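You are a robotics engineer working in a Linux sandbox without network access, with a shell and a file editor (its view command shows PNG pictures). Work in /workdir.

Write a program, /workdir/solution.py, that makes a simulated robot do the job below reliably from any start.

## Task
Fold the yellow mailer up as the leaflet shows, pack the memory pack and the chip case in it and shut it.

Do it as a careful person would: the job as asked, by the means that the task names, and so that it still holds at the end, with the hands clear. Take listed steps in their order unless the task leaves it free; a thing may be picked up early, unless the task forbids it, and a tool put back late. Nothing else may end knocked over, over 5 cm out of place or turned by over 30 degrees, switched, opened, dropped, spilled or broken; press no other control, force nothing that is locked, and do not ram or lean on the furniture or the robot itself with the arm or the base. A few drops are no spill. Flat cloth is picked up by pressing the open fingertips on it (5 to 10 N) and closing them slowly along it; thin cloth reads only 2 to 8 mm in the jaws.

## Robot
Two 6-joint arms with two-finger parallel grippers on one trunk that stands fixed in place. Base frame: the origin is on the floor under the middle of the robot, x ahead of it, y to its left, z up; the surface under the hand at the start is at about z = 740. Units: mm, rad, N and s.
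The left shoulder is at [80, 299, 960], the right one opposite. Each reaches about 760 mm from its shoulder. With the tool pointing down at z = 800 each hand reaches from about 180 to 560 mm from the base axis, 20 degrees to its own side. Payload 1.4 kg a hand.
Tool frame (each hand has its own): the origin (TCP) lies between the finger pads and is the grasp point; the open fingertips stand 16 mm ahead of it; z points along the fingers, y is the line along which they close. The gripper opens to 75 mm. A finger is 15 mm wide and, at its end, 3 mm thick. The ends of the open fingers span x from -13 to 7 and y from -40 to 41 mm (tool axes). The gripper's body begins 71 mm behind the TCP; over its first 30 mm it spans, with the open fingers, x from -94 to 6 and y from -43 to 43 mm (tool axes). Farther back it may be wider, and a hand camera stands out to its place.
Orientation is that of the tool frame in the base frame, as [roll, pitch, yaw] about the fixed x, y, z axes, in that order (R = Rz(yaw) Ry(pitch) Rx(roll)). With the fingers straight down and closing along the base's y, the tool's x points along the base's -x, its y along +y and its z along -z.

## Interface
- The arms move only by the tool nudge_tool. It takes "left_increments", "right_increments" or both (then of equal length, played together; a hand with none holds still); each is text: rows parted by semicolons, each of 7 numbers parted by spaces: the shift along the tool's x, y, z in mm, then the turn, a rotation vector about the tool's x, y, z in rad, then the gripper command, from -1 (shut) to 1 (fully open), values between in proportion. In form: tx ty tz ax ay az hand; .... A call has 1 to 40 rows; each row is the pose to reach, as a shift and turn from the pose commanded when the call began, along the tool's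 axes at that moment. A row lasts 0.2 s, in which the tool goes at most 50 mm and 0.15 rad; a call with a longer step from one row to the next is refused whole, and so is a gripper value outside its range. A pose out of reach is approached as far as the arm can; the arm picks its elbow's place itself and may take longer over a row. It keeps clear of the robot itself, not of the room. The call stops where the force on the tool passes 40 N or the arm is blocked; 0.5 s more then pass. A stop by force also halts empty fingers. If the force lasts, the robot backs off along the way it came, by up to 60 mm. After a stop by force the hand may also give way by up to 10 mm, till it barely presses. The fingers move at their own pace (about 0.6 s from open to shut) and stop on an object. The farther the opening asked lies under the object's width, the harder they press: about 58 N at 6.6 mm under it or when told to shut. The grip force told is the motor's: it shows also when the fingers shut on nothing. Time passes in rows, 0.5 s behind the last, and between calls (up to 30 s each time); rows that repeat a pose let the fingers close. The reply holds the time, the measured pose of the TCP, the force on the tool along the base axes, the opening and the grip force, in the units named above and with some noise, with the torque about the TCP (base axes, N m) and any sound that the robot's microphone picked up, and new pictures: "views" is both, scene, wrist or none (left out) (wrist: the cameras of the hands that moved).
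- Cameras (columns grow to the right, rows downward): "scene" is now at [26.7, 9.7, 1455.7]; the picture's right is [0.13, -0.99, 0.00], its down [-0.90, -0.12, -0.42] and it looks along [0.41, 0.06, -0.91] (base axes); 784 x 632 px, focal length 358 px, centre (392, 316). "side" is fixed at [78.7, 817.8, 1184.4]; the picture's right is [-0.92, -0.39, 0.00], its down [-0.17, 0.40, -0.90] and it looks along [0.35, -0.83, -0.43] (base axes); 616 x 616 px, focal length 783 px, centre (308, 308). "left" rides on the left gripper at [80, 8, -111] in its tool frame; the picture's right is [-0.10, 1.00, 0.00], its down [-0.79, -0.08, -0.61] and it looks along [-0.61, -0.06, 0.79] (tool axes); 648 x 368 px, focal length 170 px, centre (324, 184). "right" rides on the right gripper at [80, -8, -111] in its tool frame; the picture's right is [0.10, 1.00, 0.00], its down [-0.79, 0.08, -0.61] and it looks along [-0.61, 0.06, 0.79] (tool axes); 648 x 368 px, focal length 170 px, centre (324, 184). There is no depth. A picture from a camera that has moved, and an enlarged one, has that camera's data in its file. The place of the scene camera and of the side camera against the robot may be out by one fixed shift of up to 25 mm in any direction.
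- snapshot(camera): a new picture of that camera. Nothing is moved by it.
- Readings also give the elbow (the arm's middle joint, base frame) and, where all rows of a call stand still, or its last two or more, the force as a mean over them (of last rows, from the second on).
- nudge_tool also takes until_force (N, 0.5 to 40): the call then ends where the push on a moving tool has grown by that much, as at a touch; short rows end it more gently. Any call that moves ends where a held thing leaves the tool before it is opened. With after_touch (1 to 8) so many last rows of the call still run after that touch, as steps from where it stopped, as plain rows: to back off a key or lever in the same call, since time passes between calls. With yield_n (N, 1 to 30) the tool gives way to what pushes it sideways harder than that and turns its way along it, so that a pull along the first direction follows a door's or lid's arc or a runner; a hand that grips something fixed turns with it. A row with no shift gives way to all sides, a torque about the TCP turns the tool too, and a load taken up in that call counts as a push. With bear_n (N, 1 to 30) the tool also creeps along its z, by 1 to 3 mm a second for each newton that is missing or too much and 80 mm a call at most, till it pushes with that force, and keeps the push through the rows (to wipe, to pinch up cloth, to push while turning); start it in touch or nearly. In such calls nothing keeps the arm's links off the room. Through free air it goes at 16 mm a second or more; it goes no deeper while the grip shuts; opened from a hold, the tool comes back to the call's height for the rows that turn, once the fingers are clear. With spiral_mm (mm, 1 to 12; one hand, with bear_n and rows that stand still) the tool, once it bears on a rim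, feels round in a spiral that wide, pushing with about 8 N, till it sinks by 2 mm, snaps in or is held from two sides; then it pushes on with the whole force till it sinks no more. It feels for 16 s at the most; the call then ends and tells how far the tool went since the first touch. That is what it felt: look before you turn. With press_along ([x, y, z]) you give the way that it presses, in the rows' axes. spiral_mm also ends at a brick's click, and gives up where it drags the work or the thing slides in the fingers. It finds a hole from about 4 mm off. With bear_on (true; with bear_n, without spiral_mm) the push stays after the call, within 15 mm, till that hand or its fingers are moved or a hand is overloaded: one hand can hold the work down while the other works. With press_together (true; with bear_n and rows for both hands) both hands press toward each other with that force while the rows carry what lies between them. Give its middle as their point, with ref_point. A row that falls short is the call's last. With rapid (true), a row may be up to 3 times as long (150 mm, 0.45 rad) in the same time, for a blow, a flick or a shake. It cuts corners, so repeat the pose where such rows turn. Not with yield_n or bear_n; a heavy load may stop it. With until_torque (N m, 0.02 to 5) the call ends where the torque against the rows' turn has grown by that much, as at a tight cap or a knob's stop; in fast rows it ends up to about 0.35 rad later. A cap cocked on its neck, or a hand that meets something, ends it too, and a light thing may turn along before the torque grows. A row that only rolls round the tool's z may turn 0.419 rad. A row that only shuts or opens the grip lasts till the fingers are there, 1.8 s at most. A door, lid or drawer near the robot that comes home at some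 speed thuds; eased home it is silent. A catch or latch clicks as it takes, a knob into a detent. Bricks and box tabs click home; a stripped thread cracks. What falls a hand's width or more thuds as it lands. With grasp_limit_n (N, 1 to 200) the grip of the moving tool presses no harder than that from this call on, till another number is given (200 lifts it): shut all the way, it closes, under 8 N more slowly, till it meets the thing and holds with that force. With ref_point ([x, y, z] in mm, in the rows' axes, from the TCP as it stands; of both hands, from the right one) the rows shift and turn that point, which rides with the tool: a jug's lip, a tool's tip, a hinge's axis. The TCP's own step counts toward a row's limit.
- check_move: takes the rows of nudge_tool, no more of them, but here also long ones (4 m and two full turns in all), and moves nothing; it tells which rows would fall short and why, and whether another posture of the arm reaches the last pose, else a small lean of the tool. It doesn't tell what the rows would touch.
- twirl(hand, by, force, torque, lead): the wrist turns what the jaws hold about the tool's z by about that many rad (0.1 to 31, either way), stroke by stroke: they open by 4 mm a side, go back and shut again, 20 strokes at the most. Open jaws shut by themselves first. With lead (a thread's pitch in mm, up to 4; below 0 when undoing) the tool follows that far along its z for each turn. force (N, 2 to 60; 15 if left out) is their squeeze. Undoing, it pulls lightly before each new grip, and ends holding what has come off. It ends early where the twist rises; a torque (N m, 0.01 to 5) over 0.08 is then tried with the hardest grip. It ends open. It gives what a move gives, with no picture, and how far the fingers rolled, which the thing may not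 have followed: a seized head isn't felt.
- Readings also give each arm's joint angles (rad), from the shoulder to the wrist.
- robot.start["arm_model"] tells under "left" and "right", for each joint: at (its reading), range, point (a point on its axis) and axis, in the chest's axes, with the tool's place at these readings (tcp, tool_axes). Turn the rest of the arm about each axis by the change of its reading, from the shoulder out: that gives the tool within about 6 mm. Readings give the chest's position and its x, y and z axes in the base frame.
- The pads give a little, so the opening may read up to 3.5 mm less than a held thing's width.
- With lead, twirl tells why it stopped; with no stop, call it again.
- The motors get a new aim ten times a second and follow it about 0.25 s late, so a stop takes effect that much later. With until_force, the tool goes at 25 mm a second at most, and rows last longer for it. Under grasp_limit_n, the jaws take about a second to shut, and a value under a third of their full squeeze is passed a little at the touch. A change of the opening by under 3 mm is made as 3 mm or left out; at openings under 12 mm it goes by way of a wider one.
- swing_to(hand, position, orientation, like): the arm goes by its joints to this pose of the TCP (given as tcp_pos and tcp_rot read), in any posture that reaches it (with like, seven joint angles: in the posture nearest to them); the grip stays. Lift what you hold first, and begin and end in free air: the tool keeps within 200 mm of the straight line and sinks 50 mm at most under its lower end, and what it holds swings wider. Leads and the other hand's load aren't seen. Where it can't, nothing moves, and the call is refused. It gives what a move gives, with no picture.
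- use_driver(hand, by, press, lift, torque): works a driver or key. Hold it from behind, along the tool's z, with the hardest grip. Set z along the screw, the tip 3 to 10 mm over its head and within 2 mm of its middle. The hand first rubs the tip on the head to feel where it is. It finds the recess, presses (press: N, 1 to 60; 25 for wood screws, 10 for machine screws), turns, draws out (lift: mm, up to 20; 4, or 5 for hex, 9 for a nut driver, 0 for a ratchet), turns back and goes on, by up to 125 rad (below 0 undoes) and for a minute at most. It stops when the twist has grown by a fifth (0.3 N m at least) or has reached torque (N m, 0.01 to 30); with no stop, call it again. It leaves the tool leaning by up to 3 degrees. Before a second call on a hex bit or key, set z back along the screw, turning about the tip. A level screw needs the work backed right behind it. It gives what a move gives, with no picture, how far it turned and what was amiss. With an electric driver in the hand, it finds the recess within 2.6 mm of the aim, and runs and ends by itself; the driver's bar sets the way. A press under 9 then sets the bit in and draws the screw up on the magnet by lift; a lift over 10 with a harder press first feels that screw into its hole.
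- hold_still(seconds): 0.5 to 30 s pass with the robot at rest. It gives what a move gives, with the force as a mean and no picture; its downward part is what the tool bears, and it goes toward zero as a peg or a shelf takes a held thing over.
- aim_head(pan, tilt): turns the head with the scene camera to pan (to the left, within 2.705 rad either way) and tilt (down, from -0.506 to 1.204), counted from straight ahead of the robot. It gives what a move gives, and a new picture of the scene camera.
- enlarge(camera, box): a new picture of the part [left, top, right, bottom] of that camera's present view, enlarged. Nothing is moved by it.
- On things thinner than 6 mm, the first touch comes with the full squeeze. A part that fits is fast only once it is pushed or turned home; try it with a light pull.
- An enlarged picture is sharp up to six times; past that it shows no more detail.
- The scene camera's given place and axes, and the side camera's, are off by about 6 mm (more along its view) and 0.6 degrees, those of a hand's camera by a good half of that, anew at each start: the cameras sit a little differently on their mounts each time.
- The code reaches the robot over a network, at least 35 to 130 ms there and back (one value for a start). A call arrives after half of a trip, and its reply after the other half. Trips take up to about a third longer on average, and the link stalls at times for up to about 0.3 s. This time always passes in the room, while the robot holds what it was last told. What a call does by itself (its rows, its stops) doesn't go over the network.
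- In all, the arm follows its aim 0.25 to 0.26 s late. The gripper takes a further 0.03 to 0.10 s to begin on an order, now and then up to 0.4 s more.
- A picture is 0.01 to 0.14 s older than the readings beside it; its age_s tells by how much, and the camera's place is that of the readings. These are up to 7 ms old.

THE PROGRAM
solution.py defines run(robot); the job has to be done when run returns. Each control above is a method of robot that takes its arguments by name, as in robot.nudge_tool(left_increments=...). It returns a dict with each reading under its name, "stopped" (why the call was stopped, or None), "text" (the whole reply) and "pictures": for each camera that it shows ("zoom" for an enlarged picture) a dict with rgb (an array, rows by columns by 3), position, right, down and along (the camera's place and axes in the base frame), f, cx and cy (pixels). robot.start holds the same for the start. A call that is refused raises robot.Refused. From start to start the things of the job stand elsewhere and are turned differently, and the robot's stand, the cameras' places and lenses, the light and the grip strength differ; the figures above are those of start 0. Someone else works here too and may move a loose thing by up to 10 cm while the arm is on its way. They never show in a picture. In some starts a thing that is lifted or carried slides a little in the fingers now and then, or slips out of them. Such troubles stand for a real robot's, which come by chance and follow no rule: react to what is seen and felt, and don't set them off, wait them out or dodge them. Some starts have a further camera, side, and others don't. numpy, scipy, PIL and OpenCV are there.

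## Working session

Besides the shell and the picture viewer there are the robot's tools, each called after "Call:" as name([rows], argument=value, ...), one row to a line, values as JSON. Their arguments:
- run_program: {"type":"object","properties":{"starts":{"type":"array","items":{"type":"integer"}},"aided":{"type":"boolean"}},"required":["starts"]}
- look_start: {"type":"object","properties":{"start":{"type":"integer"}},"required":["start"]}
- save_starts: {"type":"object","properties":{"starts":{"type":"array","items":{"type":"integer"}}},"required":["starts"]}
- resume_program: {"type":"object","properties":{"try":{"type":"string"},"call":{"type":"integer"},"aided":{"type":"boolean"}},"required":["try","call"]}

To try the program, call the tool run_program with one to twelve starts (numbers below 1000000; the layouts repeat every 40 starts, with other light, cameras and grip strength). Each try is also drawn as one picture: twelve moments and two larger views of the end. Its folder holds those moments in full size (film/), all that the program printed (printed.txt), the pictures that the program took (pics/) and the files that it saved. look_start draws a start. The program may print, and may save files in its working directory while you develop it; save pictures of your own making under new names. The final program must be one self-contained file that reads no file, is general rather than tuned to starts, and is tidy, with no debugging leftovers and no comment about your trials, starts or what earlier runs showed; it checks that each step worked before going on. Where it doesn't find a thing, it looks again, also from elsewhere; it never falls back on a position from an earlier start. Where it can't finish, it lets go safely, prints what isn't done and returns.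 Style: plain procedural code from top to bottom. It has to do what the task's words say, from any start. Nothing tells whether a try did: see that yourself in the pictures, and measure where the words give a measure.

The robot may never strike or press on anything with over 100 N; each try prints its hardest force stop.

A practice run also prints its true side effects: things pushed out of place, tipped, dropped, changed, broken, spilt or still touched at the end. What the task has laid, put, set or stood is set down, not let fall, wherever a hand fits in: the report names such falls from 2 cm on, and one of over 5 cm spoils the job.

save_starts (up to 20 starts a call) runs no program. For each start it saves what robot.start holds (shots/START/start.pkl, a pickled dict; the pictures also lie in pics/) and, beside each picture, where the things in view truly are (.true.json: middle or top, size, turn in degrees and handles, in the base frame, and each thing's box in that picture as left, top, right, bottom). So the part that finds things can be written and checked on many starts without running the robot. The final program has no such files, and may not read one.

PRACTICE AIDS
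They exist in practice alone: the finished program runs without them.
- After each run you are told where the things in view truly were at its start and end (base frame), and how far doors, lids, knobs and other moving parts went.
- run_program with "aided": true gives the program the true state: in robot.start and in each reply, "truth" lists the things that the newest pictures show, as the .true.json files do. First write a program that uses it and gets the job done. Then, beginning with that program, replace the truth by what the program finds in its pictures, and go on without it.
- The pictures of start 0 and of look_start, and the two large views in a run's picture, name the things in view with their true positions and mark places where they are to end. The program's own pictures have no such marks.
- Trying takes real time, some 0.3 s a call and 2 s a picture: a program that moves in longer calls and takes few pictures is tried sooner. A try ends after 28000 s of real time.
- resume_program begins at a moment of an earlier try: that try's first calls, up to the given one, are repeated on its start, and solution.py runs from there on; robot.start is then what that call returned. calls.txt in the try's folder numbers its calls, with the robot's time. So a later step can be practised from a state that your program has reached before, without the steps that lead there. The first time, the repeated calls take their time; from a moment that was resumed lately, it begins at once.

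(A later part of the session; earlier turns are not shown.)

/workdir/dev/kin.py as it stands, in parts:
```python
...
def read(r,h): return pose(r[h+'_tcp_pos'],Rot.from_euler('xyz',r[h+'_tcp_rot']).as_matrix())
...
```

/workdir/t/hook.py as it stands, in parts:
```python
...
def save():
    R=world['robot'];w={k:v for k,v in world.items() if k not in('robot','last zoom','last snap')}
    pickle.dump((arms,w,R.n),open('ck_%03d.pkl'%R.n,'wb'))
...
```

```bash
cd /workdir; cat src/g_run.py src/e_cal.py t/hook.py t/build.sh t/lg.py t/tr.py
```

```text
# ---------------------------------------------------------------- the job

def withdraw():
    """Let go of whatever the hands hold or touch and bring them back to rest."""
    relax(*HANDS)
    for hand, arm in arms.items():
        go(hand, [aim(hand)])
        if arm["gap"] > 0.5:
            grip(hand, min(OPEN, arm["gap"] + 25))
    for hand in sorted(HANDS, key=lambda hand: -tip(hand)[2, 3]):
        here = aim(hand)
        height = here.pose[2, 3] - TABLE_Z
        if abs(here.pose[1, 3]) < 330 or height < 120:
            clear = drawn_back(here, 60)
            for way in ([clear] + moved(hand, clear, (0, 0, max(0, 70 - height)), (130, 0, max(0, 70 - height))), [clear]):
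                try:
                    go(hand, way, 80)
                    break
                except Trouble:
                    relax(hand)
        rest(hand)


def attempt(what, step, done, handled=(), tries=3):
    """Do a step, which handles these creases, and look at the outcome, till it is done."""
    world["doing"] = what
    for _ in range(tries):
        try:
            if world["folds"]["front"] > 35 and not close(world["box"], WORK, 10, 3):
                bring_back()
                look()
            step()
        except Trouble as trouble:
            print("While trying to %s: %s." % (what, trouble))
            withdraw()
        look(*handled)
        if done():
            return
    raise Trouble("it did not work in %d tries" % tries)


def folded(least, *names):
    return lambda: all(world["folds"][name] >= least for name in names)


def flap_end_height(hand):
    return carry(panel_poses(world["folds"])[hand + " inner"], [213 * SIDE[hand], 0, 0])[2]


def is_askew():
    return close(world["box"], ASKEW, 10, 4)


def get_ready():
    """Find the blank, calibrate the arms on it and bring it to where it is first folded."""
    world["doing"] = "find the mailer and calibrate the arms"
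    rest(*HANDS)
    find_blank()
    sight_from(VIEWS[:4])
    centre_world()
    # Pressing is safe where the blank shows that there is table.
    world["near limit"] = np.clip(carry(world["box"], BLANK_POINTS)[:, 0].min() + 55, 240, 325)
    for name in ITEMS:
        if in_the_way(name, find_item(name)):
            attempt("put the %s aside" % name, lambda: park(name, find_item(name)),
                    lambda: not in_the_way(name, find_item(name)))
    if not is_askew():
        attempt("slide the mailer to the middle", lambda: drag(ASKEW, BLANK_SPOTS), is_askew, tries=9)
    sight_from(VIEWS[4:] + VIEWS[:2])
    touch_blank()
    look()


def is_rolled(hand):
    folds = world["folds"]
    return folds[hand + " outer"] > 80 and folds[hand + " top"] + folds[hand + " inner"] > 145


def fold_tray():
    walls = ["front", "back"]
    ears = {hand: [hand + " front ear", hand + " back ear"] for hand in HANDS}
    flaps = {hand: [hand + " outer", hand + " top", hand + " inner"] for hand in HANDS}
    attempt("lift the front and the back wall", start_walls, folded(25, *walls), walls)
    attempt("raise the front and the back wall", raise_walls, folded(72, *walls), walls + ears["left"] + ears["right"])
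    for hand in ("right", "left"):
        attempt("fold in the %s ears" % hand, lambda: fold_ears(hand), folded(76, *ears[hand]), walls + ears[hand])
    attempt("set the front and the back wall upright", lambda: square_walls("left"), folded(79, *walls), walls)
    attempt("lift the side flaps", lift_flaps, lambda: min(map(flap_end_height, HANDS)) > 12, flaps["left"] + flaps["right"])
    for hand in HANDS:
        attempt("roll the %s side wall" % hand, lambda: roll_wall(hand), lambda: is_rolled(hand), walls + flaps[hand])
        attempt("press the %s side wall home" % hand, lambda: (press_wall if is_rolled(hand) else roll_wall)(hand),
                lambda: is_rolled(hand), flaps[hand])


def fill_and_shut():
    for name in ITEMS:
        attempt("pack the %s" % name, lambda: pack(name), lambda: is_packed(name), tries=4)
    for hand in ("right", "left"):
        attempt("fold the %s wing" % hand, lambda: fold_wing(hand), folded(78, hand + " wing"), ["lid", hand + " wing"])
    attempt("fold the tuck flap", lambda: fold_tuck("right"), folded(28, "tuck"), ["lid", "tuck"])
    attempt("shut the lid", lambda: shut_lid("right"), folded(82, "lid"), ["lid", "tuck"], tries=1)


def run(robot):
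    set_up_arms(robot)
    try:
        get_ready()
        fold_tray()
        fill_and_shut()
    except (Trouble, robot.Refused) as trouble:
        print("Not done: could not %s, nor what comes after it: %s." % (world["doing"], trouble))
        withdraw()
        return
    print("The mailer is folded, packed and shut.")


# ---------------------------------------------------------------- calibration

VIEWS = [([120, -20, 130], 0, 0, -90), ([130, 20, 90], 25, 0, -30), ([120, -40, 80], 35, -70, -90),
         ([100, 60, 110], 20, -45, 0), ([150, -60, 70], 40, 0, -90), ([110, 110, 100], 30, -60, -120),
         ([150, 0, 60], 40, -70, 0), ([100, 0, 120], 15, 0, -140), ([100, 0, 70], 45, -30, -30)]
TOUCHES = [([120, 0, 1.4], 0, 0, -90), ([100, -20, 1.4], 30, -70, -90), ([110, 20, 1.4], 30, 0, -30)]


def fit_arm(arm):
    """Fit the arm's joint offsets, its base and its camera's mount to what it has seen and touched."""
    spread = np.r_[[0.06] * 6, [20] * 3, [0.01] * 3, [4] * 3, [0.007] * 3]

    def model(y):
        x = y * spread
        return dict(offsets=x[:6], base=twist(x[6:12]), mount=arm["bracket"] @ twist(x[12:]))

    def misfit(y):
        trial = {**arm, **model(y)}
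        seen = [difference(T, tip_at(trial, q) @ trial["mount"]) * [1, 1, 1, 200, 200, 200]
                for q, T in arm["sightings"]]
        felt = [2 * (tip_at(trial, q)[2, 3] - height) for q, height in arm["touches"]]
        return np.concatenate(seen + [felt, 0.6 * y])

    arm.update(model(least_squares(misfit, np.zeros(18), loss="soft_l1", f_scale=1.5).x))


def sight_blank(hand):
    """Measure the true pose of the hand's camera against the flat blank, and add it to the arm's calibration."""
    arm = arms[hand]
    picture = snapshot(hand)
    camera = tip(hand) @ arm["mount"]
    to_camera = None
    if arm["sightings"]:
        to_camera = fit_blank(picture, inverse(camera) @ world["box"], (14, 10, 6, 4, 3, 2))
    if to_camera is None:
        to_camera = fit_blank(picture, inverse(camera) @ search_blank(picture, camera))
    if to_camera is not None:
        arm["sightings"].append((arm["q"], world["box"] @ inverse(to_camera)))
        fit_arm(arm)


def sight_from(views):
    """Calibrate both arms from these views of the blank, which has to lie still meanwhile."""
    for _ in range(3):
        box, counts = world["box"], {hand: len(arms[hand]["sightings"]) for hand in HANDS}
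        frame = flat_pose(np.clip(box[0, 3], 370, 400), 0.5 * box[1, 3], -90)
        for point, *lean in views:
            swing({hand: stance(hand, point, leaning(*lean), frame=frame) for hand in HANDS})
            wait(0.5)
            for hand in HANDS:
                sight_blank(hand)
        rest(*HANDS)
        look()
        if not close(box, world["box"], 2.5, 1):
            for hand, arm in arms.items():
                del arm["sightings"][counts[hand]:]
                fit_arm(arm)
        elif all(len(arms[hand]["sightings"]) > counts[hand] + len(views) / 2 for hand in HANDS):
            return
    raise Trouble("the hand cameras do not make out the mailer")


def centre_world():
    """Shift all that is known so that it agrees with the arms' readings, which tell where the robot stands."""
    errors = [(joint_chain(arm, q)[0] @ TIP - tip_at(arm, q))[:2, 3]
              for arm in arms.values() for q, _ in arm["sightings"]]
    shift = pose([*np.mean(errors, 0), 0])
    world.update(box=shift @ world["box"], camera=shift @ world["camera"])
    for arm in arms.values():
        arm["sightings"] = [(q, shift @ T) for q, T in arm["sightings"]]
        fit_arm(arm)


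def touch_blank():
    """Calibrate the height of the fingertips by touching the blank."""
    for point, *lean in TOUCHES:
        down = {hand: stance(hand, point, leaning(*lean), -4 * UP, frame=WORK) for hand in HANDS}
        swing({hand: moved(hand, down[hand], (0, 0, 50))[0] for hand in HANDS})
        move({hand: moved(hand, down[hand], (0, 0, 12)) for hand in HANDS})
        move({hand: moved(hand, down[hand], (0, 0, 0)) + [down[hand]] for hand in HANDS}, 30)
        for hand, arm in arms.items():
            lowest_corner = np.abs(tip(hand)[2, :2]) @ [4, 2.5]
            arm["touches"].append((arm["q"], TABLE_Z + CARD + lowest_corner - 0.2))
        move({hand: moved(hand, down[hand], (0, 0, 0), (0, 0, 50)) for hand in HANDS})
    rest(*HANDS)
    for arm in arms.values():
        fit_arm(arm)


# ================= dev only =================
import pickle,sys,os,time,traceback
np.set_printoptions(precision=1,suppress=True,linewidth=220)
TN={'front':'front wall','back':'back wall','lid':'lid','tuck':'tuck flap'}
for _h in HANDS: TN.update({_h+' front ear':_h+' front ear',_h+' back ear':_h+' back ear',_h+' wing':_h+' lid wing',_h+' outer':_h+' outer wall',_h+' top':_h+' wall top',_h+' inner':_h+' inner wall'})
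CFG=dict(peek=False,resume=None,script=None)
class Spy:
    def __init__(s,r,n=0): s.r=r;s.n=n;s.start=r.start;s.Refused=r.Refused;s.last=None;s.truth={};s.clock=0;s.log=open('log.txt','w')
    def __getattr__(s,k):
        f=getattr(s.r,k)
        def g(**kw):
            o=f(**kw);s.n+=1;s.last=o;s.clock=o.get('clock',s.clock)
            for t in o.get('truth',[]): s.truth[t['name'].replace('yellow mailer','').strip()]=t
            if 'pictures' in o and o['pictures'] and 'truth' in o: world.setdefault('true folds',dict.fromkeys(PANELS,0)).update({n:s.truth[t]['now'] for n,t in TN.items() if t in s.truth and any(x['name'].endswith('mailer '+t) for x in o['truth'])})
            if k in('nudge_tool','hold_still'):
                s.move=o
                ex=[l[:150] for l in o['text'].split('\n') if not l.startswith(('clock','left_','right_','left joints','right joints','chest','head'))]
                if ex: print('   call',s.n,[f.name for f in traceback.extract_stack()[-9:-2] if f.name not in('send','play','move','go','run','attempt','<lambda>','w')][-2:],ex)
            return o
        return g
def ab(n): return ''.join(w[0] for w in n.split()) if ' ' in n else n[:2]
def fstr(f): return ' '.join('%s=%.0f'%(ab(n),v) for n,v in f.items() if abs(v)>1.5)
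def true_box(T):
    P={'front wall':(0,-51.5),'back wall':(0,51.5),'left outer wall':(-90.8,0),'right outer wall':(90.8,0)}
    a=[P[n] for n in P if n in T]+[(0,0)];b=[T[n]['pivot'][:2] for n in P if n in T]+[T['']['centre'][:2]];y=T['']['yaw']
    for h in HANDS:
        if h+' inner wall' in T and abs(T[h+' outer wall']['now'] if h+' outer wall' in T else T[h+' inner wall']['pivot'][2]-741)<3: a.append((156.5*SIDE[h],0));b.append(T[h+' inner wall']['pivot'][:2])
    f=least_squares(lambda x:np.r_[(carry(flat_pose(*x),np.c_[a,np.zeros(len(a))])[:,:2]-b).ravel(),(x[2]-y)*1.],[*b[-1],y])
    return flat_pose(*f.x)
_print=print
def print(*a,**k):
    if 'robot' in world: _print(*a,file=world['robot'].log,flush=True)
    if str(a[0]).startswith(('While','Not done','The mailer','calls')): _print(*a)
_rest=rest
def rest(*hands):
    if CFG['peek'] and world['robot'].n>100 and len(world.get('true camera',[])): snapshot('scene')
    _rest(*hands)
def t2w(): return world['camera']@inverse(world['true camera'])
def flatten(T,h=CARD/2): return flat_pose(*T[:2,3],yaw_of(T),h)
def true_state():
    T=world['robot'].truth;f=world['true folds']
    for h in HANDS:
        t=T.get(h+' wall top')
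        if t and h+' outer wall' not in T: f[h+' outer']=float(np.degrees(np.arctan2(t['pivot'][2]-741.4,SIDE[h]*carry(inverse(true_box(T)),t['pivot'])[0]-90.8)))
    return flatten(t2w()@true_box(T)),dict(f),T['']['tilt'] if '' in T else 0
def true_item(name):
    t=world['robot'].truth.get(name)
    if t is None: return None
    return t2w()@twist([*t['centre'][:2],t['centre'][2]-ITEMS[name]['size'][2]/2,0,0,np.radians(t['yaw'])])
def record(kind,pic,**k):
    R=world['robot'];pickle.dump(dict(kind=kind,pic={a:b for a,b in pic.items() if a!='rgb'},png=cv2.imencode('.png',pic['rgb'])[1],doing=world.get('doing'),truth=dict(R.truth),t2w=t2w() if 'true camera' in world else None,camera=world['camera'],**k),open('rec_%03d.pkl'%R.n,'wb'))
def save():
    R=world['robot'];w={k:v for k,v in world.items() if k not in('robot','last zoom','last snap')}
    pickle.dump((arms,w,R.n),open('ck_%03d.pkl'%R.n,'wb'))
def load(robot,path):
    a,w,n=pickle.load(open('/workdir/runs/'+path,'rb'));arms.update(a);world['packed']={};world.update(w);world['robot']=Spy(robot,n)
_find_blank=find_blank
def find_blank():
    _find_blank();R=world['robot']
    if R.truth: world['true camera']=true_box(R.truth)@inverse(world['box'])@world['camera']
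    print('blank',world['box'][:2,3],'%.0f'%yaw_of(world['box']),'t2w',t2w()[:2,3] if R.truth else '')
_zoom_on=zoom_on
def zoom_on(*a):
    world['robot'].truth={};world['last zoom']=_zoom_on(*a);return world['last zoom']
_snapshot=snapshot
def snapshot(c):
    world['robot'].truth={};world['last snap']=_snapshot(c);return world['last snap']
def model_corners(folds): return np.vstack([carry(M,np.c_[PANELS[n][3],np.zeros(len(PANELS[n][3]))]) for n,M in panel_poses(folds).items()])
def ZOOM(p=(0,0,50),s=150):
    z=zoom_on(inverse(world['camera'])@world['box'],np.array(p)+s*np.vstack([np.eye(3),-np.eye(3)]),0)
    if world['robot'].truth:
        B,f,t=true_state();print('   Z%d'%world['robot'].n,(inverse(world['box'])@B)[:2,3],'%.1f'%yaw_of(inverse(world['box'])@B),'tilt',t,fstr({n:v for n,v in f.items() if abs(v-world['folds'][n])>2 and(not CFG.get('only') or any(k in n for k in CFG['only']))}))
_look=look
def look(*h):
    R=world['robot'];prev=world['box'],dict(world['folds'])
    try: _look(*h)
    except Trouble: record('lost',world['last zoom'],prev=prev,handled=h,packed=world['packed']);raise
    B,f=world['box'],world['folds'];tb=tf=None;ex=''
    if '' in R.truth and 'true camera' in world:
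        tb,tf,tilt=true_state();d=inverse(tb)@B;seen=[n for n in TN if TN[n] in R.truth]
        ex=' ERR '+('%.0f,%.0f,%.1f '%(*d[:2,3],yaw_of(d)) if not close(tb,B,2.6,1) else '')+' '.join('%s:%.0f'%(ab(n),tf[n]) for n in seen if abs(tf[n]-f[n])>(4 if n in('front','back','lid') else 20 if n.endswith(('top','inner')) else 10))+(' TILT%d'%tilt if tilt else '')
    record('look',world['last zoom'],prev=prev,box=tb,folds=tf,handled=h,packed=dict(world['packed']),seen=(B,dict(f)));save()
    d=inverse(prev[0])@B
    print('L%d %ds [%s]'%(R.n,R.clock,world.get('doing')),B[:2,3],'%.1f'%yaw_of(B),'moved',d[:2,3],'%.1f'%yaw_of(d),fstr(f),ex if len(ex)>5 else '',flush=True)
_see_item=see_item;_match_item=match_item
def match_item(*a):
    o=_match_item(*a);world['contrast']=o[0];return o
def see_item(name,p,cam,middle,reach):
    T=_see_item(name,p,cam,middle,reach);W=true_item(name) if 'true camera' in world else None
    record('item',p,name=name,hand=reach not in(300,45),cam=cam,where=W,box=world['box'],middle=middle,reach=reach,seen=T)
    print('  item' if reach!=45 or T is None else '  packed',name,reach,'c%.2f'%world['contrast'],*([] if T is None else [(T if reach!=45 else inverse(world['box'])@T)[:2,3],'%.0f'%yaw_of(T)]),*([] if T is None or W is None else ['err',(T-W)[:2,3]]))
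    return T
_check_hold=check_hold
def check_hold(name):
    h=ITEMS[name]['hand']
    if 'truth' in world['robot'].start:
        p=snapshot(h);T=true_item(name);record('hold',p,name=name,hand=h,cam=tip(h)@arms[h]['mount'],tip=tip(h),mount=arms[h]['mount'],where=T,gap=arms[h]['gap'])
        print('  hold',name,arms[h]['gap'],None if T is None else (inverse(tip(h))@T)[:3,3],'tilt',world['robot'].truth.get(name,{}).get('tilt'))
    _check_hold(name)
def report(*hs):
    for h in hs:
        a=arms[h];B=inverse(world['box']);m=world['robot'].move
        print('   ',h,'goal',(B@tip_at(a,a['goal']))[:3,3],'is',(B@tip(h))[:3,3],'F',B[:3,:3]@m[h+'_contact_force'],'gap',a['gap'],m[h+'_finger_force'])
_run=run;_set_up_arms=set_up_arms
def run(robot):
    if CFG['resume']:
        load(robot,CFG['resume']);CFG['script']()
    else: _run(Spy(robot))
    print('calls',world['robot'].n,'clock',world['robot'].clock,'clicks',world['clicks'])
_play=play
def play(paths,repeats=1,**o):
    _play(paths,repeats,**o)
    if CFG.get('trace'):
        fr=[f for f in traceback.extract_stack() if f.name not in('play','move','go','follow','swing','grip','pin','approach','leave','rest','settle','w','_go')][-1]
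        print('T%d %s:%d'%(world['robot'].n,fr.name,fr.lineno));report(*paths)
        if CFG['trace'] is True or fr.name in CFG['trace']:
            ZOOM(*CFG.get('zoom',((0,0,50),150)))
            if CFG.get('side') and 'side' in world['robot'].start['pictures']: world['robot'].enlarge(camera='side',box=CFG['side'])
_go=go
def go(hand,way,speed=120):
    if CFG.get('split') and traceback.extract_stack()[-2].name in CFG['split']:
        for w in way: _go(hand,[w],speed)
    else: _go(hand,way,speed)
#!/bin/bash
# build.sh [extra files]: src parts (+ dev hook etc.) -> solution.py
cd /workdir; cat src/[a-z]_*.py "$@" > solution.py; python3 -m py_compile solution.py
# compact logs: lg.py RUN [from-pattern]; shows only changed folds
import sys,re,glob
pat=sys.argv[2] if len(sys.argv)>2 else None
for d in sorted(glob.glob('/workdir/runs/%s*'%sys.argv[1]),key=lambda d:int(d.split('start')[-1])):
    if not glob.glob(d+'/log.txt'): continue
    print('==',d.split('/')[-1]);on=pat is None;last={}
    for l in open(d+'/log.txt').read().split('\n'):
        on=on or bool(re.search(pat,l))
        m=re.match(r'(L\d+) \d+s \[(.*?)\] (.*?) moved (\[.*?\] \S+)\s*(tilt \d+)?(.*)',l)
        if m:
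            f=dict(x.split('=') for x in m[6].split() if '=' in x);ch=' '.join('%s=%s'%(k,f.get(k,0)) for k in {**last,**f} if abs(float(f.get(k,0))-float(last.get(k,0)))>1.5);last={**last,**{k:f.get(k,0) for k in {**last,**f} if abs(float(f.get(k,0))-float(last.get(k,0)))>1.5}}
            w=m[2].split();l='%s %s: %s %s %s %s'%(m[1],' '.join(w[:1]+w[-3:]).replace('the ',''),re.sub(r'\.\d?','',m[3]),m[5] or '',ch,' '.join(x for x in m[6].split() if '=' not in x))
        elif 'held thing left' in l and 'click' not in l or l.startswith(('  item','calls')) or not l: continue
        elif 'click' in l: l='   click '+re.findall(r"'(\w+)'\]",l)[0]
        if on: print(re.sub(r' +',' ',l).replace('[ ','[')[:170])
# compact view of a traced log
import sys,re,glob
d=sorted(glob.glob('/workdir/runs/*_start*'))[-1] if len(sys.argv)<2 else sys.argv[1]
t=open(d+'/log.txt').read()
t=re.sub(r'\n\s+(left|right) goal',lambda m:' '+m[1][0]+' g',t);t=re.sub(r'\n\s+Z\d+',' |',t);t=t.replace(' tilt 0','');t=re.sub(r' +',' ',t).replace('[ ','[').replace(' ]',']')
print(d);print('\n'.join(l[:230] for l in t.split('\n')))
```

```bash
cd /workdir; cat src/c_vision.py src/d_look.py; ls runs | tail -12; ls runs/101_start19 | head -80
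```

```text
# ---------------------------------------------------------------- pictures

def reported_camera(picture):
    axes = np.c_[picture["right"], picture["down"], picture["along"]]
    return pose(picture["position"], Rotation.from_matrix(axes).as_matrix())


def project(picture, to_camera, points):
    p = carry(to_camera, points)
    return p[..., :2] / np.maximum(p[..., 2:], 1) * picture["f"] + [picture["cx"] - 0.5, picture["cy"] - 0.5]


def sample(image, pixels, outside=np.nan):
    return map_coordinates(image, [pixels[..., 1], pixels[..., 0]], order=1, cval=outside)


def snapshot(camera_name):
    return world["robot"].snapshot(camera=camera_name)["pictures"][camera_name]


def zoom_on(to_camera, points, margin):
    """An enlarged picture of these points from the scene camera."""
    pixels = project(world["scene"], to_camera, points)
    size = np.array(world["scene"]["rgb"].shape[1::-1])
    low, high = pixels.min(0) - margin, pixels.max(0) + margin
    half = size / 2 * np.clip(np.max((high - low) / size), 1 / 6, 1)
    middle = np.clip((low + high) / 2, half, size - half)
    box = [int(x) for x in np.r_[middle - half, middle + half]]
    return world["robot"].enlarge(camera="scene", box=box)["pictures"]["zoom"]


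def yellowness(rgb):
    rgb = rgb.astype(np.float32)
    return np.minimum(rgb[..., 0], 1.2 * rgb[..., 1]) - rgb[..., 2]


# ---------------------------------------------------------------- seeing the flat blank

def search_blank(picture, camera):
    """The flat blank's rough pose: its shape is tried at every place and turn on the table."""
    step, half = 5.0, 60
    xs, ys = np.arange(-150, 1000, step), np.arange(-650, 650, step)
    grid = np.stack(np.broadcast_arrays(xs[:, None], ys, TABLE_Z + CARD), -1)
    rgb = picture["rgb"]
    level = yellowness(rgb) / (rgb.max(2) + 20.0)
    score = np.clip((level - 0.3) * 8, -1, 1) * (rgb.max(2) > 70)
    table = sample(score, project(picture, inverse(camera), grid), 0).astype(np.float32)
    best = (-np.inf, None)
    for yaw in range(0, 360, 4):
        shape = np.zeros((2 * half + 1, 2 * half + 1), np.uint8)
        for *_, outline in PANELS.values():
            corners = np.array(outline) @ flat_pose(0, 0, yaw)[:2, :2].T / step + half
            cv2.fillPoly(shape, [np.round(corners[:, ::-1]).astype(np.int32)], 1)
        kernel = 2.0 * shape - cv2.dilate(shape, np.ones((9, 9), np.uint8))
        _, value, _, (j, i) = cv2.minMaxLoc(cv2.matchTemplate(table, kernel.astype(np.float32), cv2.TM_CCORR))
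        best = max(best, (value, flat_pose(xs[i + half], ys[j + half], yaw)), key=lambda item: item[0])
    return best[1]


def fit_blank(picture, to_camera, reaches=(25, 18, 12, 8, 4, 3, 2)):
    """Refine the flat blank's pose in the camera's frame on its outline; None if it does not fit."""
    yellow = cv2.GaussianBlur(yellowness(picture["rgb"]), (0, 0), 0.7)
    light = picture["rgb"].max(2).astype(np.float32)
    for reach in reaches:
        pixels = project(picture, to_camera, BLANK_POINTS)
        along = project(picture, to_camera, BLANK_POINTS + 0.1 * BLANK_TANGENTS) - pixels
        normals = along[:, ::-1] * [-1, 1] / (np.linalg.norm(along, axis=1)[:, None] + 1e-9)
        offsets = np.arange(-reach - 1, reach + 1.01, 0.5)
        profile = sample(yellow, pixels[:, None] + offsets[:, None] * normals[:, None])
        good = np.isfinite(profile).all(1)
        drop, offsets = np.nan_to_num(profile[:, :-4] - profile[:, 4:]), offsets[2:-2]
        best = np.argmax(drop * (1 - 0.5 * (offsets / reach) ** 2), 1)
        peak = drop[np.arange(len(drop)), best]
        weight = np.clip(drop - 0.6 * peak[:, None], 0, None) * (np.abs(offsets - offsets[best, None]) < 2.1)
        found = pixels + normals * ((weight * offsets).sum(1) / (weight.sum(1) + 1e-9))[:, None]
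        good &= (peak > 20) & (sample(light, found + 6 * normals, 0) > 60)
        if good.sum() < 80:
            return None

        def misfit(x):
            shifted = project(picture, to_camera @ twist(x), BLANK_POINTS[good])
            return np.r_[((shifted - found[good]) * normals[good]).sum(1), x[3:] * 3 * reach]

        fit = least_squares(misfit, np.zeros(6), loss="cauchy", f_scale=reach / 6, x_scale=[1] * 3 + [0.01] * 3)
        to_camera = to_camera @ twist(fit.x)
    return to_camera if np.mean(np.abs(fit.fun) < 0.5) > 0.7 else None


def find_blank():
    """Find the flat blank with the scene camera, and take that camera's true pose from it."""
    for pan, tilt in ((0, 1.1), (0.15, 1.0), (-0.15, 1.0), (0, 0.85)):
        world["scene"] = world["robot"].aim_head(pan=pan, tilt=tilt)["pictures"]["scene"]
        camera = reported_camera(world["scene"])
        to_camera = inverse(camera) @ search_blank(world["scene"], camera)
        to_camera = fit_blank(zoom_on(to_camera, BLANK_POINTS, 15), to_camera)
        if to_camera is not None:
            seen = camera @ to_camera
            box = flat_pose(*seen[:2, 3], yaw_of(seen))
            world.update(box=box, camera=box @ inverse(to_camera), folds=dict.fromkeys(PANELS, 0))
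            return
    raise Trouble("the flat mailer is not to be seen")


# ---------------------------------------------------------------- seeing the folded mailer
# A state of the mailer is its x, y and yaw and its folds. Drawings of many states are compared with the picture.

CREASES = list(PANELS)[1:]
SLABS = {name: np.array([(u, v, z) for z in (-CARD / 2, CARD / 2) for u, v in panel[3]]) for name, panel in PANELS.items()}
FOLD_LIMITS = dict(front=(0, 100), back=(0, 93), lid=(-14, 94), tuck=(-10, 125), ear=(-24, 114), wing=(-8, 118),
                   outer=(0, 90), top=(0, 93), inner=(0, 120))
STATE_LIMITS = np.array([(-np.inf, np.inf)] * 3 + [FOLD_LIMITS[name.split()[-1]] for name in CREASES]).T
LID_SHAPES = [(lid, tuck) for lid in range(-6, 91, 6) for tuck in (0, 42, 88)]
FLAP_SHAPES = ([(outer, top, inner) for outer in range(0, 91, 10) for top, inner in ((0, 0), (12, 0), (25, 25), (42, 58))]
               + [(90, 91, 88), (90, 79, 100), (80, 62, 110), (70, 55, 85)])
LID_PRINT = np.array([[(u, v, -CARD / 2) for u, v in both_halves(line)]
                      for line in ([(60, 144.5), (60, 152.5)], [(45, 173), (45, 178.5)])])
CROSS = cv2.getStructuringElement(cv2.MORPH_CROSS, (3, 3))


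def unpack(state):
    return flat_pose(*state[:3]), dict(zip(CREASES, state[3:]), floor=0)


def draw_mailer(picture, state):
    """A picture of the mailer in which each panel's rim has an odd number and its face an even one."""
    box, folds = unpack(state)
    to_camera, layers = inverse(world["camera"]) @ box, []
    for k, (name, T) in enumerate(panel_poses(folds).items()):
        T = to_camera @ T
        middle = carry(T, SLABS[name].mean(0))
        pixels = project(picture, T, SLABS[name])
        depth = np.linalg.norm(middle) - 15 * name.endswith("inner")
        inside = int(T[:3, 2] @ middle < 0)
        layers += [(depth, 2 * k + 1, pixels), (depth, 2 * k + 2, pixels.reshape(2, -1, 2)[inside])]
        if name == "lid" and not inside:
            layers += [(depth, 2 * k + 1, line) for line in project(picture, T, LID_PRINT)]
    for name, T in world["packed"].items():
        corners = carry(T, item_corners(name))
        layers.append((np.linalg.norm(carry(to_camera, 12 * UP)), 0, project(picture, to_camera, corners)))
    numbers = np.zeros(picture["card"].shape, np.uint8)
    for _, number, pixels in sorted(layers, key=lambda layer: -layer[0]):
        cv2.fillConvexPoly(numbers, cv2.convexHull((16 * pixels).astype(np.int32)), number, shift=4)
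    return numbers


def card_and_edges(picture, shrink):
    """A smaller copy of a picture that tells how much each pixel looks like card, and like an edge on card."""
    rgb = cv2.GaussianBlur(picture["rgb"].astype(np.float32), (0, 0), 0.7)
    level = yellowness(rgb) / (rgb.max(2) + 10)
    table, card = np.percentile(level, [30, 96])
    level = np.clip((level - table) / max(0.2, 0.93 * card - table), 0, 1)
    slope = np.hypot(*np.gradient(np.log(rgb.sum(2) + 30)))
    edges = np.tanh(np.maximum(slope - 3 * np.median(slope), 0) / 0.06) * np.clip(4 * level - 0.6, 0, 1)
    # Only the strip of table between the robot's base plate and the leaflet's yellow pictures counts.
    strip = [(x, y, TABLE_Z) for y, x in both_halves([(700, 205), (700, FAR_LIMIT + 35)])]
    strip = project(picture, inverse(world["camera"]), strip).astype(np.int32)
    near = cv2.fillConvexPoly(np.zeros(level.shape), strip, 1)
    size = (rgb.shape[1] // shrink, rgb.shape[0] // shrink)
    images = dict(card=np.maximum(level, 1 - near), face=near * (2 * level - 1), rim=near * (level - 0.25),
                  edges=near * (edges - 0.05))
    return {**{key: cv2.resize(image, size, interpolation=cv2.INTER_AREA) for key, image in images.items()},
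            **{key: picture[key] / shrink for key in ("f", "cx", "cy")}}


def likeness(picture, state, belief):
    """How well a state of the mailer fits a picture and what is believed of it (a state, and how firmly)."""
    numbers = draw_mailer(picture, state)
    rims = (numbers & 1) > 0
    borders = cv2.morphologyEx(numbers, cv2.MORPH_GRADIENT, CROSS) > 0
    mm = 750 / picture["f"]
    area = picture["face"][(numbers > 0) & ~rims].sum() + picture["rim"][rims].sum()
    surprise = belief[1] @ np.log1p(np.abs(state - belief[0]) / 5)
    return area * mm ** 2 + 1.5 * mm * picture["edges"][borders].sum() - surprise


def small_changes():
    """Changes of a state that each move the card by about a millimetre; the first five move the whole of it."""
    one = dict(zip(["x", "y", "yaw"] + CREASES, np.eye(3 + len(CREASES))))
    changes = [one["x"], one["y"], 0.4 * one["yaw"], 0.4 * one["back"], one["x"] + 0.35 * one["back"] - one["front"]]
    for name in CREASES:
        changes.append(one[name] * (0.6 if name.endswith(("lid", "outer")) else 1.2))
        if PANELS[name][0] in CREASES and not name.endswith(("ear", "wing")):
            changes.append(one[PANELS[name][0]] - one[name])
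    return changes


def refine(picture, state, belief, sizes, changes):
    best = likeness(picture, state, belief)
    for size in sizes:
        for change in changes:
            for step in (size * change, -size * change):
                while (value := likeness(picture, trial := np.clip(state + step, *STATE_LIMITS), belief)) > best:
                    state, best = trial, value
    return state


def scan_folds(picture, state, belief):
    """Try each fold in turn through all of its range."""
    for k, name in enumerate(CREASES, 3):
        kind = name.split()[-1]
        if kind not in ("top", "inner"):
            shapes = dict(lid=LID_SHAPES, outer=FLAP_SHAPES).get(kind, np.arange(*STATE_LIMITS[:, k], 6)[:, None])
            trials = [state] + [np.r_[state[:k], shape, state[k + len(shape):]] for shape in shapes]
            state = max(trials, key=lambda trial: likeness(picture, trial, belief))
    return state


def fit_mailer(picture, belief):
    """The state of the mailer that a picture shows, and the share of its drawing that lies on card."""
    coarse, medium, fine = (card_and_edges(picture, shrink) for shrink in (4, 2, 1))
    changes, found = small_changes(), []
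    for state in (belief[0], refine(coarse, belief[0], belief, (32, 16, 8, 4), changes[:3])):
        for _ in range(2):
            state = refine(coarse, scan_folds(coarse, state, belief), belief, (8, 4, 2), changes)
        found.append(state)
    state = max(found, key=lambda state: likeness(coarse, state, belief))
    state = refine(medium, scan_folds(medium, state, belief), belief, (2, 1, 1), changes)
    state = refine(fine, state, belief, (1, 0.5, 0.25), changes[:6])
    return state, np.mean(fine["card"][draw_mailer(fine, state) > 0] > 0.5)


def look(*handled):
    """See where the mailer is and how it is folded; the creases that were just handled may have changed freely."""
    firmness = [0, 0, 0] + [20 if name in handled else 200 for name in CREASES]
    for margin in (14, 14, 70, 30):
        box = world["box"]
        state = np.r_[box[:2, 3], yaw_of(box), [world["folds"][name] for name in CREASES]]
        corners = [carry(T, SLABS[name]) for name, T in panel_poses(world["folds"]).items()]
        room = [(u, v, z) for u in (-140, 140) for v, z in ((-125, 0), (80, 215))]
        picture = zoom_on(inverse(world["camera"]) @ box, np.vstack(corners + [room]), margin)
        state, on_card = fit_mailer(picture, (state, np.array(firmness)))
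        if on_card > 0.8:
            world["box"], world["folds"] = unpack(state)
            if close(box, world["box"], 25, 10):
                return
    raise Trouble("the mailer is not to be made out")


# ---------------------------------------------------------------- seeing the items
# An item's frame has its origin under its middle and x along its length.

def item_corners(name):
    length, width, height = ITEMS[name]["size"]
    return np.array([(x * length / 2, y * width / 2, z) for z in (0, height) for x, y in both_halves([(1, -1), (1, 1)])])


def match_item(name, picture, camera, middle, reach, step, yaws):
    """The place near middle where an item's colour stands out most from its label and from what is around it."""
    length, width, height = ITEMS[name]["size"]
    half, count = int((length / 2 + 16) / step), int(reach / step)
    offsets = step * np.arange(-count - half, count + half + 1)
    x, y = np.meshgrid(offsets, offsets)
    colour = cv2.GaussianBlur(np.log(picture["rgb"] + 15.0) @ ITEMS[name]["tint"], (0, 0), 0.6)
    pixels = project(picture, inverse(camera), np.dstack([x, y, 0 * x + height]) + middle)
    view = sample(colour, pixels, np.median(colour)).astype(np.float32)
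    x, y = (axis[count:-count, count:-count] for axis in (x, y))
    found = []
    for yaw in np.radians(yaws):
        along, across = np.abs(x * np.cos(yaw) + y * np.sin(yaw)), np.abs(y * np.cos(yaw) - x * np.sin(yaw))
        label, top, wider = (np.clip(np.minimum(a - along, b - across) / step + 0.5, 0, 1) for a, b in (
            (0.35 * length, 6.7), (length / 2, width / 2), (length / 2 + 9, width / 2 + 9)))
        body, squares, label, around = (
            cv2.matchTemplate(image, np.float32(part / part.sum()), cv2.TM_CCORR)
            for image, part in ((view, top - label), (view ** 2, top - label), (view, label), (view, wider - top)))
        unevenness = np.sqrt(np.maximum(squares - body ** 2, 0))
        _, value, _, spot = cv2.minMaxLoc(np.minimum(body - label, 3 * (body - around)) - unevenness)
        found.append((value, twist([*(middle + [*(step * (np.array(spot) - count)), 0]), 0, 0, yaw])))
    return max(found, key=lambda item: item[0])


def see_item(name, picture, camera, middle, reach):
    """An item's frame if it lies within reach of middle, and at that height; else None."""
    _, rough = match_item(name, picture, camera, middle, reach, 3, np.arange(0, 180, 7.5))
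    contrast, T = match_item(name, picture, camera, rough[:3, 3], 8, 0.7, yaw_of(rough) + np.arange(-8, 8.1))
    return T if contrast > ITEMS[name]["contrast"] else None


def see_item_from(hand, name, reach):
    below = np.r_[tip(hand)[:2, 3], TABLE_Z]
    return see_item(name, snapshot(hand), tip(hand) @ arms[hand]["mount"], below, reach)


def find_item(name):
    """Look for an item on both sides of the table, first with the scene camera and then with the hands' cameras."""
    hands = (ITEMS[name]["hand"], OTHER[ITEMS[name]["hand"]])
    for hand in hands:
        middle = np.array([430, -280 * SIDE[hand], TABLE_Z])
        picture = zoom_on(inverse(world["camera"]), middle + [(-230, -290, 0), (-230, 290, 0), (250, 0, 0)], 0)
        if (where := see_item(name, picture, world["camera"], middle, 300)) is not None:
            return where
    for hand in hands:
        swing({hand: stance(hand, [330, 0, 170], leaning(10, -60, -90), jaws=OPEN, frame=WORK)})
        wait(0.5)
        where = see_item_from(hand, name, 230)
        rest(hand)
        if where is not None:
            return where
    raise Trouble("the %s is not to be seen" % name)


def is_packed(name):
    """Whether an item is seen to lie in the mailer, where it is then drawn."""
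    place = carry(world["box"], ITEMS[name]["place"])
    picture = zoom_on(inverse(world["camera"]) @ world["box"], [(-110, -70, 0), (110, 70, 60)], 0)
    where = see_item(name, picture, world["camera"], place, 45)
    if where is not None:
        world["packed"][name] = inverse(world["box"]) @ where
    return where is not None
097_start10
098_start10
099_start10
100_start10
101_start16
101_start18
101_start19
101_start21
101_start26
101_start29
101_start35
101_start9
calls.txt
ck_021.pkl
ck_033.pkl
ck_043.pkl
ck_053.pkl
ck_063.pkl
ck_094.pkl
ck_108.pkl
ck_128.pkl
ck_150.pkl
ck_172.pkl
ck_194.pkl
ck_208.pkl
ck_215.pkl
ck_248.pkl
ck_258.pkl
ck_292.pkl
ck_302.pkl
ck_334.pkl
ck_367.pkl
ck_396.pkl
ck_424.pkl
ck_439.pkl
ck_454.pkl
ck_469.pkl
film
film.png
log.txt
pics
printed.txt
rec_021.pkl
rec_022.pkl
rec_023.pkl
rec_033.pkl
rec_043.pkl
rec_053.pkl
rec_063.pkl
rec_094.pkl
rec_108.pkl
rec_128.pkl
rec_150.pkl
rec_172.pkl
rec_194.pkl
rec_208.pkl
rec_215.pkl
rec_248.pkl
rec_258.pkl
rec_292.pkl
rec_302.pkl
rec_303.pkl
rec_306.pkl
rec_315.pkl
rec_319.pkl
rec_334.pkl
rec_335.pkl
rec_336.pkl
rec_339.pkl
rec_348.pkl
rec_352.pkl
rec_367.pkl
rec_368.pkl
rec_396.pkl
rec_424.pkl
rec_439.pkl
rec_454.pkl
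rec_469.pkl
solution.py
```

```bash
cd /workdir; python3 - <<'E'
import re
s=open('t/hook.py').read()
s=s.replace("if not l.startswith(('clock',","if 'stops so far' not in l and not l.startswith(('clock',")
open('t/hook.py','w').write(s)
s=open('t/lg.py').read()
s=s.replace("        on=on or","        if 'stops so far' in l and 'topped' not in l: continue\n        on=on or")
open('t/lg.py','w').write(s)
E
python3 t/lg.py 101 "fold the right wing" | grep -v "stops so far" | cut -c1-150
```

```text
== 101_start9
L416 fold right wing: [377 0 ] -90 tu=0 rw=94 
L444 fold left wing: [381 0] -90 ba=87 tu=2 lw=89 
L459 fold tuck flap: [381 3 ] -90 fr=89 ba=90 tu=24 
L474 fold tuck flap: [379 4] -89 tu=19 
L489 fold tuck flap: [380 5] -89 ba=93 
Not done: could not fold the tuck flap, nor what comes after it: it did not work in 3 tries.
== 101_start16
L417 fold right wing: [380 0 ] -90 rw=90 
L445 fold left wing: [383 0 ] -90 lw=90 
L460 fold tuck flap: [387 3 ] -90 li=82 tu=36 
L482 shut shut lid: [390 -3 ] -88 fr=85 ba=92 tu=85 
The mailer is folded, packed and shut.
== 101_start18
L412 fold right wing: [379 -0] -89 ba=88 rw=90 
L440 fold left wing: [382 0 ] -90 tu=2 lw=90 
L455 fold tuck flap: [383 0] -90 tu=34 
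L476 shut shut lid: [379 -12] -92 fr=89 ba=93 tu=60 ERR tu:76
Not done: could not shut the lid, nor what comes after it: it did not work in 1 tries.
== 101_start19
L396 fold right wing: [383 0] -90 rw=92 
L424 fold left wing: [387 -1] -90 lw=89 
L439 fold tuck flap: [387 0] -90 ba=91 tu=24 
L454 fold tuck flap: [384 3] -90 tu=20 
L469 fold tuck flap: [383 6 ] -90 
Not done: could not fold the tuck flap, nor what comes after it: it did not work in 3 tries.
== 101_start21
L432 fold right wing: [376 0 ] -90 tu=2 rw=92 
L460 fold left wing: [382 0] -90 tu=0 lw=89 
L475 fold tuck flap: [382 4] -90 tu=35 
L496 shut shut lid: [383 2] -90 ba=92 tu=86 
The mailer is folded, packed and shut.
== 101_start26
== 101_start29
L421 fold right wing: [381 -1] -89 rw=92 
L447 fold left wing: [383 -2] -90 rw=90 lw=88 
L459 fold tuck flap: [382 -0] -90 tu=24 
L471 fold tuck flap: [382 1] -90 tu=21 
L486 fold tuck flap: [380 3] -90 tu=17 
Not done: could not fold the tuck flap, nor what comes after it: it did not work in 3 tries.
== 101_start35
L437 fold right wing: [379 -0] -90 rw=89 
L465 fold left wing: [380 1 ] -89 lw=90 
L478 fold tuck flap: [379 -2] -89 tu=33 
L499 shut shut lid: [387 10] -88 tu=51 
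Not done: could not shut the lid, nor what comes after it: it did not work in 1 tries.
```

```bash
cd /workdir; ls runs/101_start19/pics | tail -12; sed -n 424,441p runs/101_start19/calls.txt | cut -c1-200; ls runs/101_start19/film; python3 - <<'E'
from PIL import Image
import glob
fs=[sorted(glob.glob('/workdir/runs/101_start19/pics/%d_*.png'%n))[0] for n in (424,439,454,469)]
ims=[Image.open(f).resize((588,474)) for f in fs]
W=Image.new('RGB',(1176,948))
for i,im in enumerate(ims): W.paste(im,(588*(i%2),474*(i//2)))
W.save('/tmp/m.png')
E
```

```text
418_zoom.json
418_zoom.png
447_zoom.json
447_zoom.png
477_zoom.json
477_zoom.png
492_zoom.json
492_zoom.png
508_zoom.json
508_zoom.png
524_zoom.json
524_zoom.png
424 1003.8 s enlarge
425 1011.3 s nudge_tool
426 1013.8 s nudge_tool
427 1014.8 s nudge_tool
428 1015.9 s nudge_tool
429 1017.0 s nudge_tool
430 1018.0 s nudge_tool
431 1019.9 s nudge_tool
432 1025.0 s nudge_tool
433 1028.6 s hold_still
434 1031.1 s nudge_tool
435 1032.8 s nudge_tool
436 1034.0 s nudge_tool
437 1036.3 s nudge_tool
438 1042.0 s nudge_tool
439 1042.1 s enlarge
440 1051.2 s nudge_tool
441 1053.8 s nudge_tool
00_0s.png
01_30s.png
02_74s.png
03_134s.png
04_192s.png
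05_270s.png
06_381s.png
07_527s.png
08_729s.png
09_854s.png
10_1004s.png
11_1125s.pngTraceback (most recent call last):
  File "<stdin>", line 3, in <module>
IndexError: list index out of range
```

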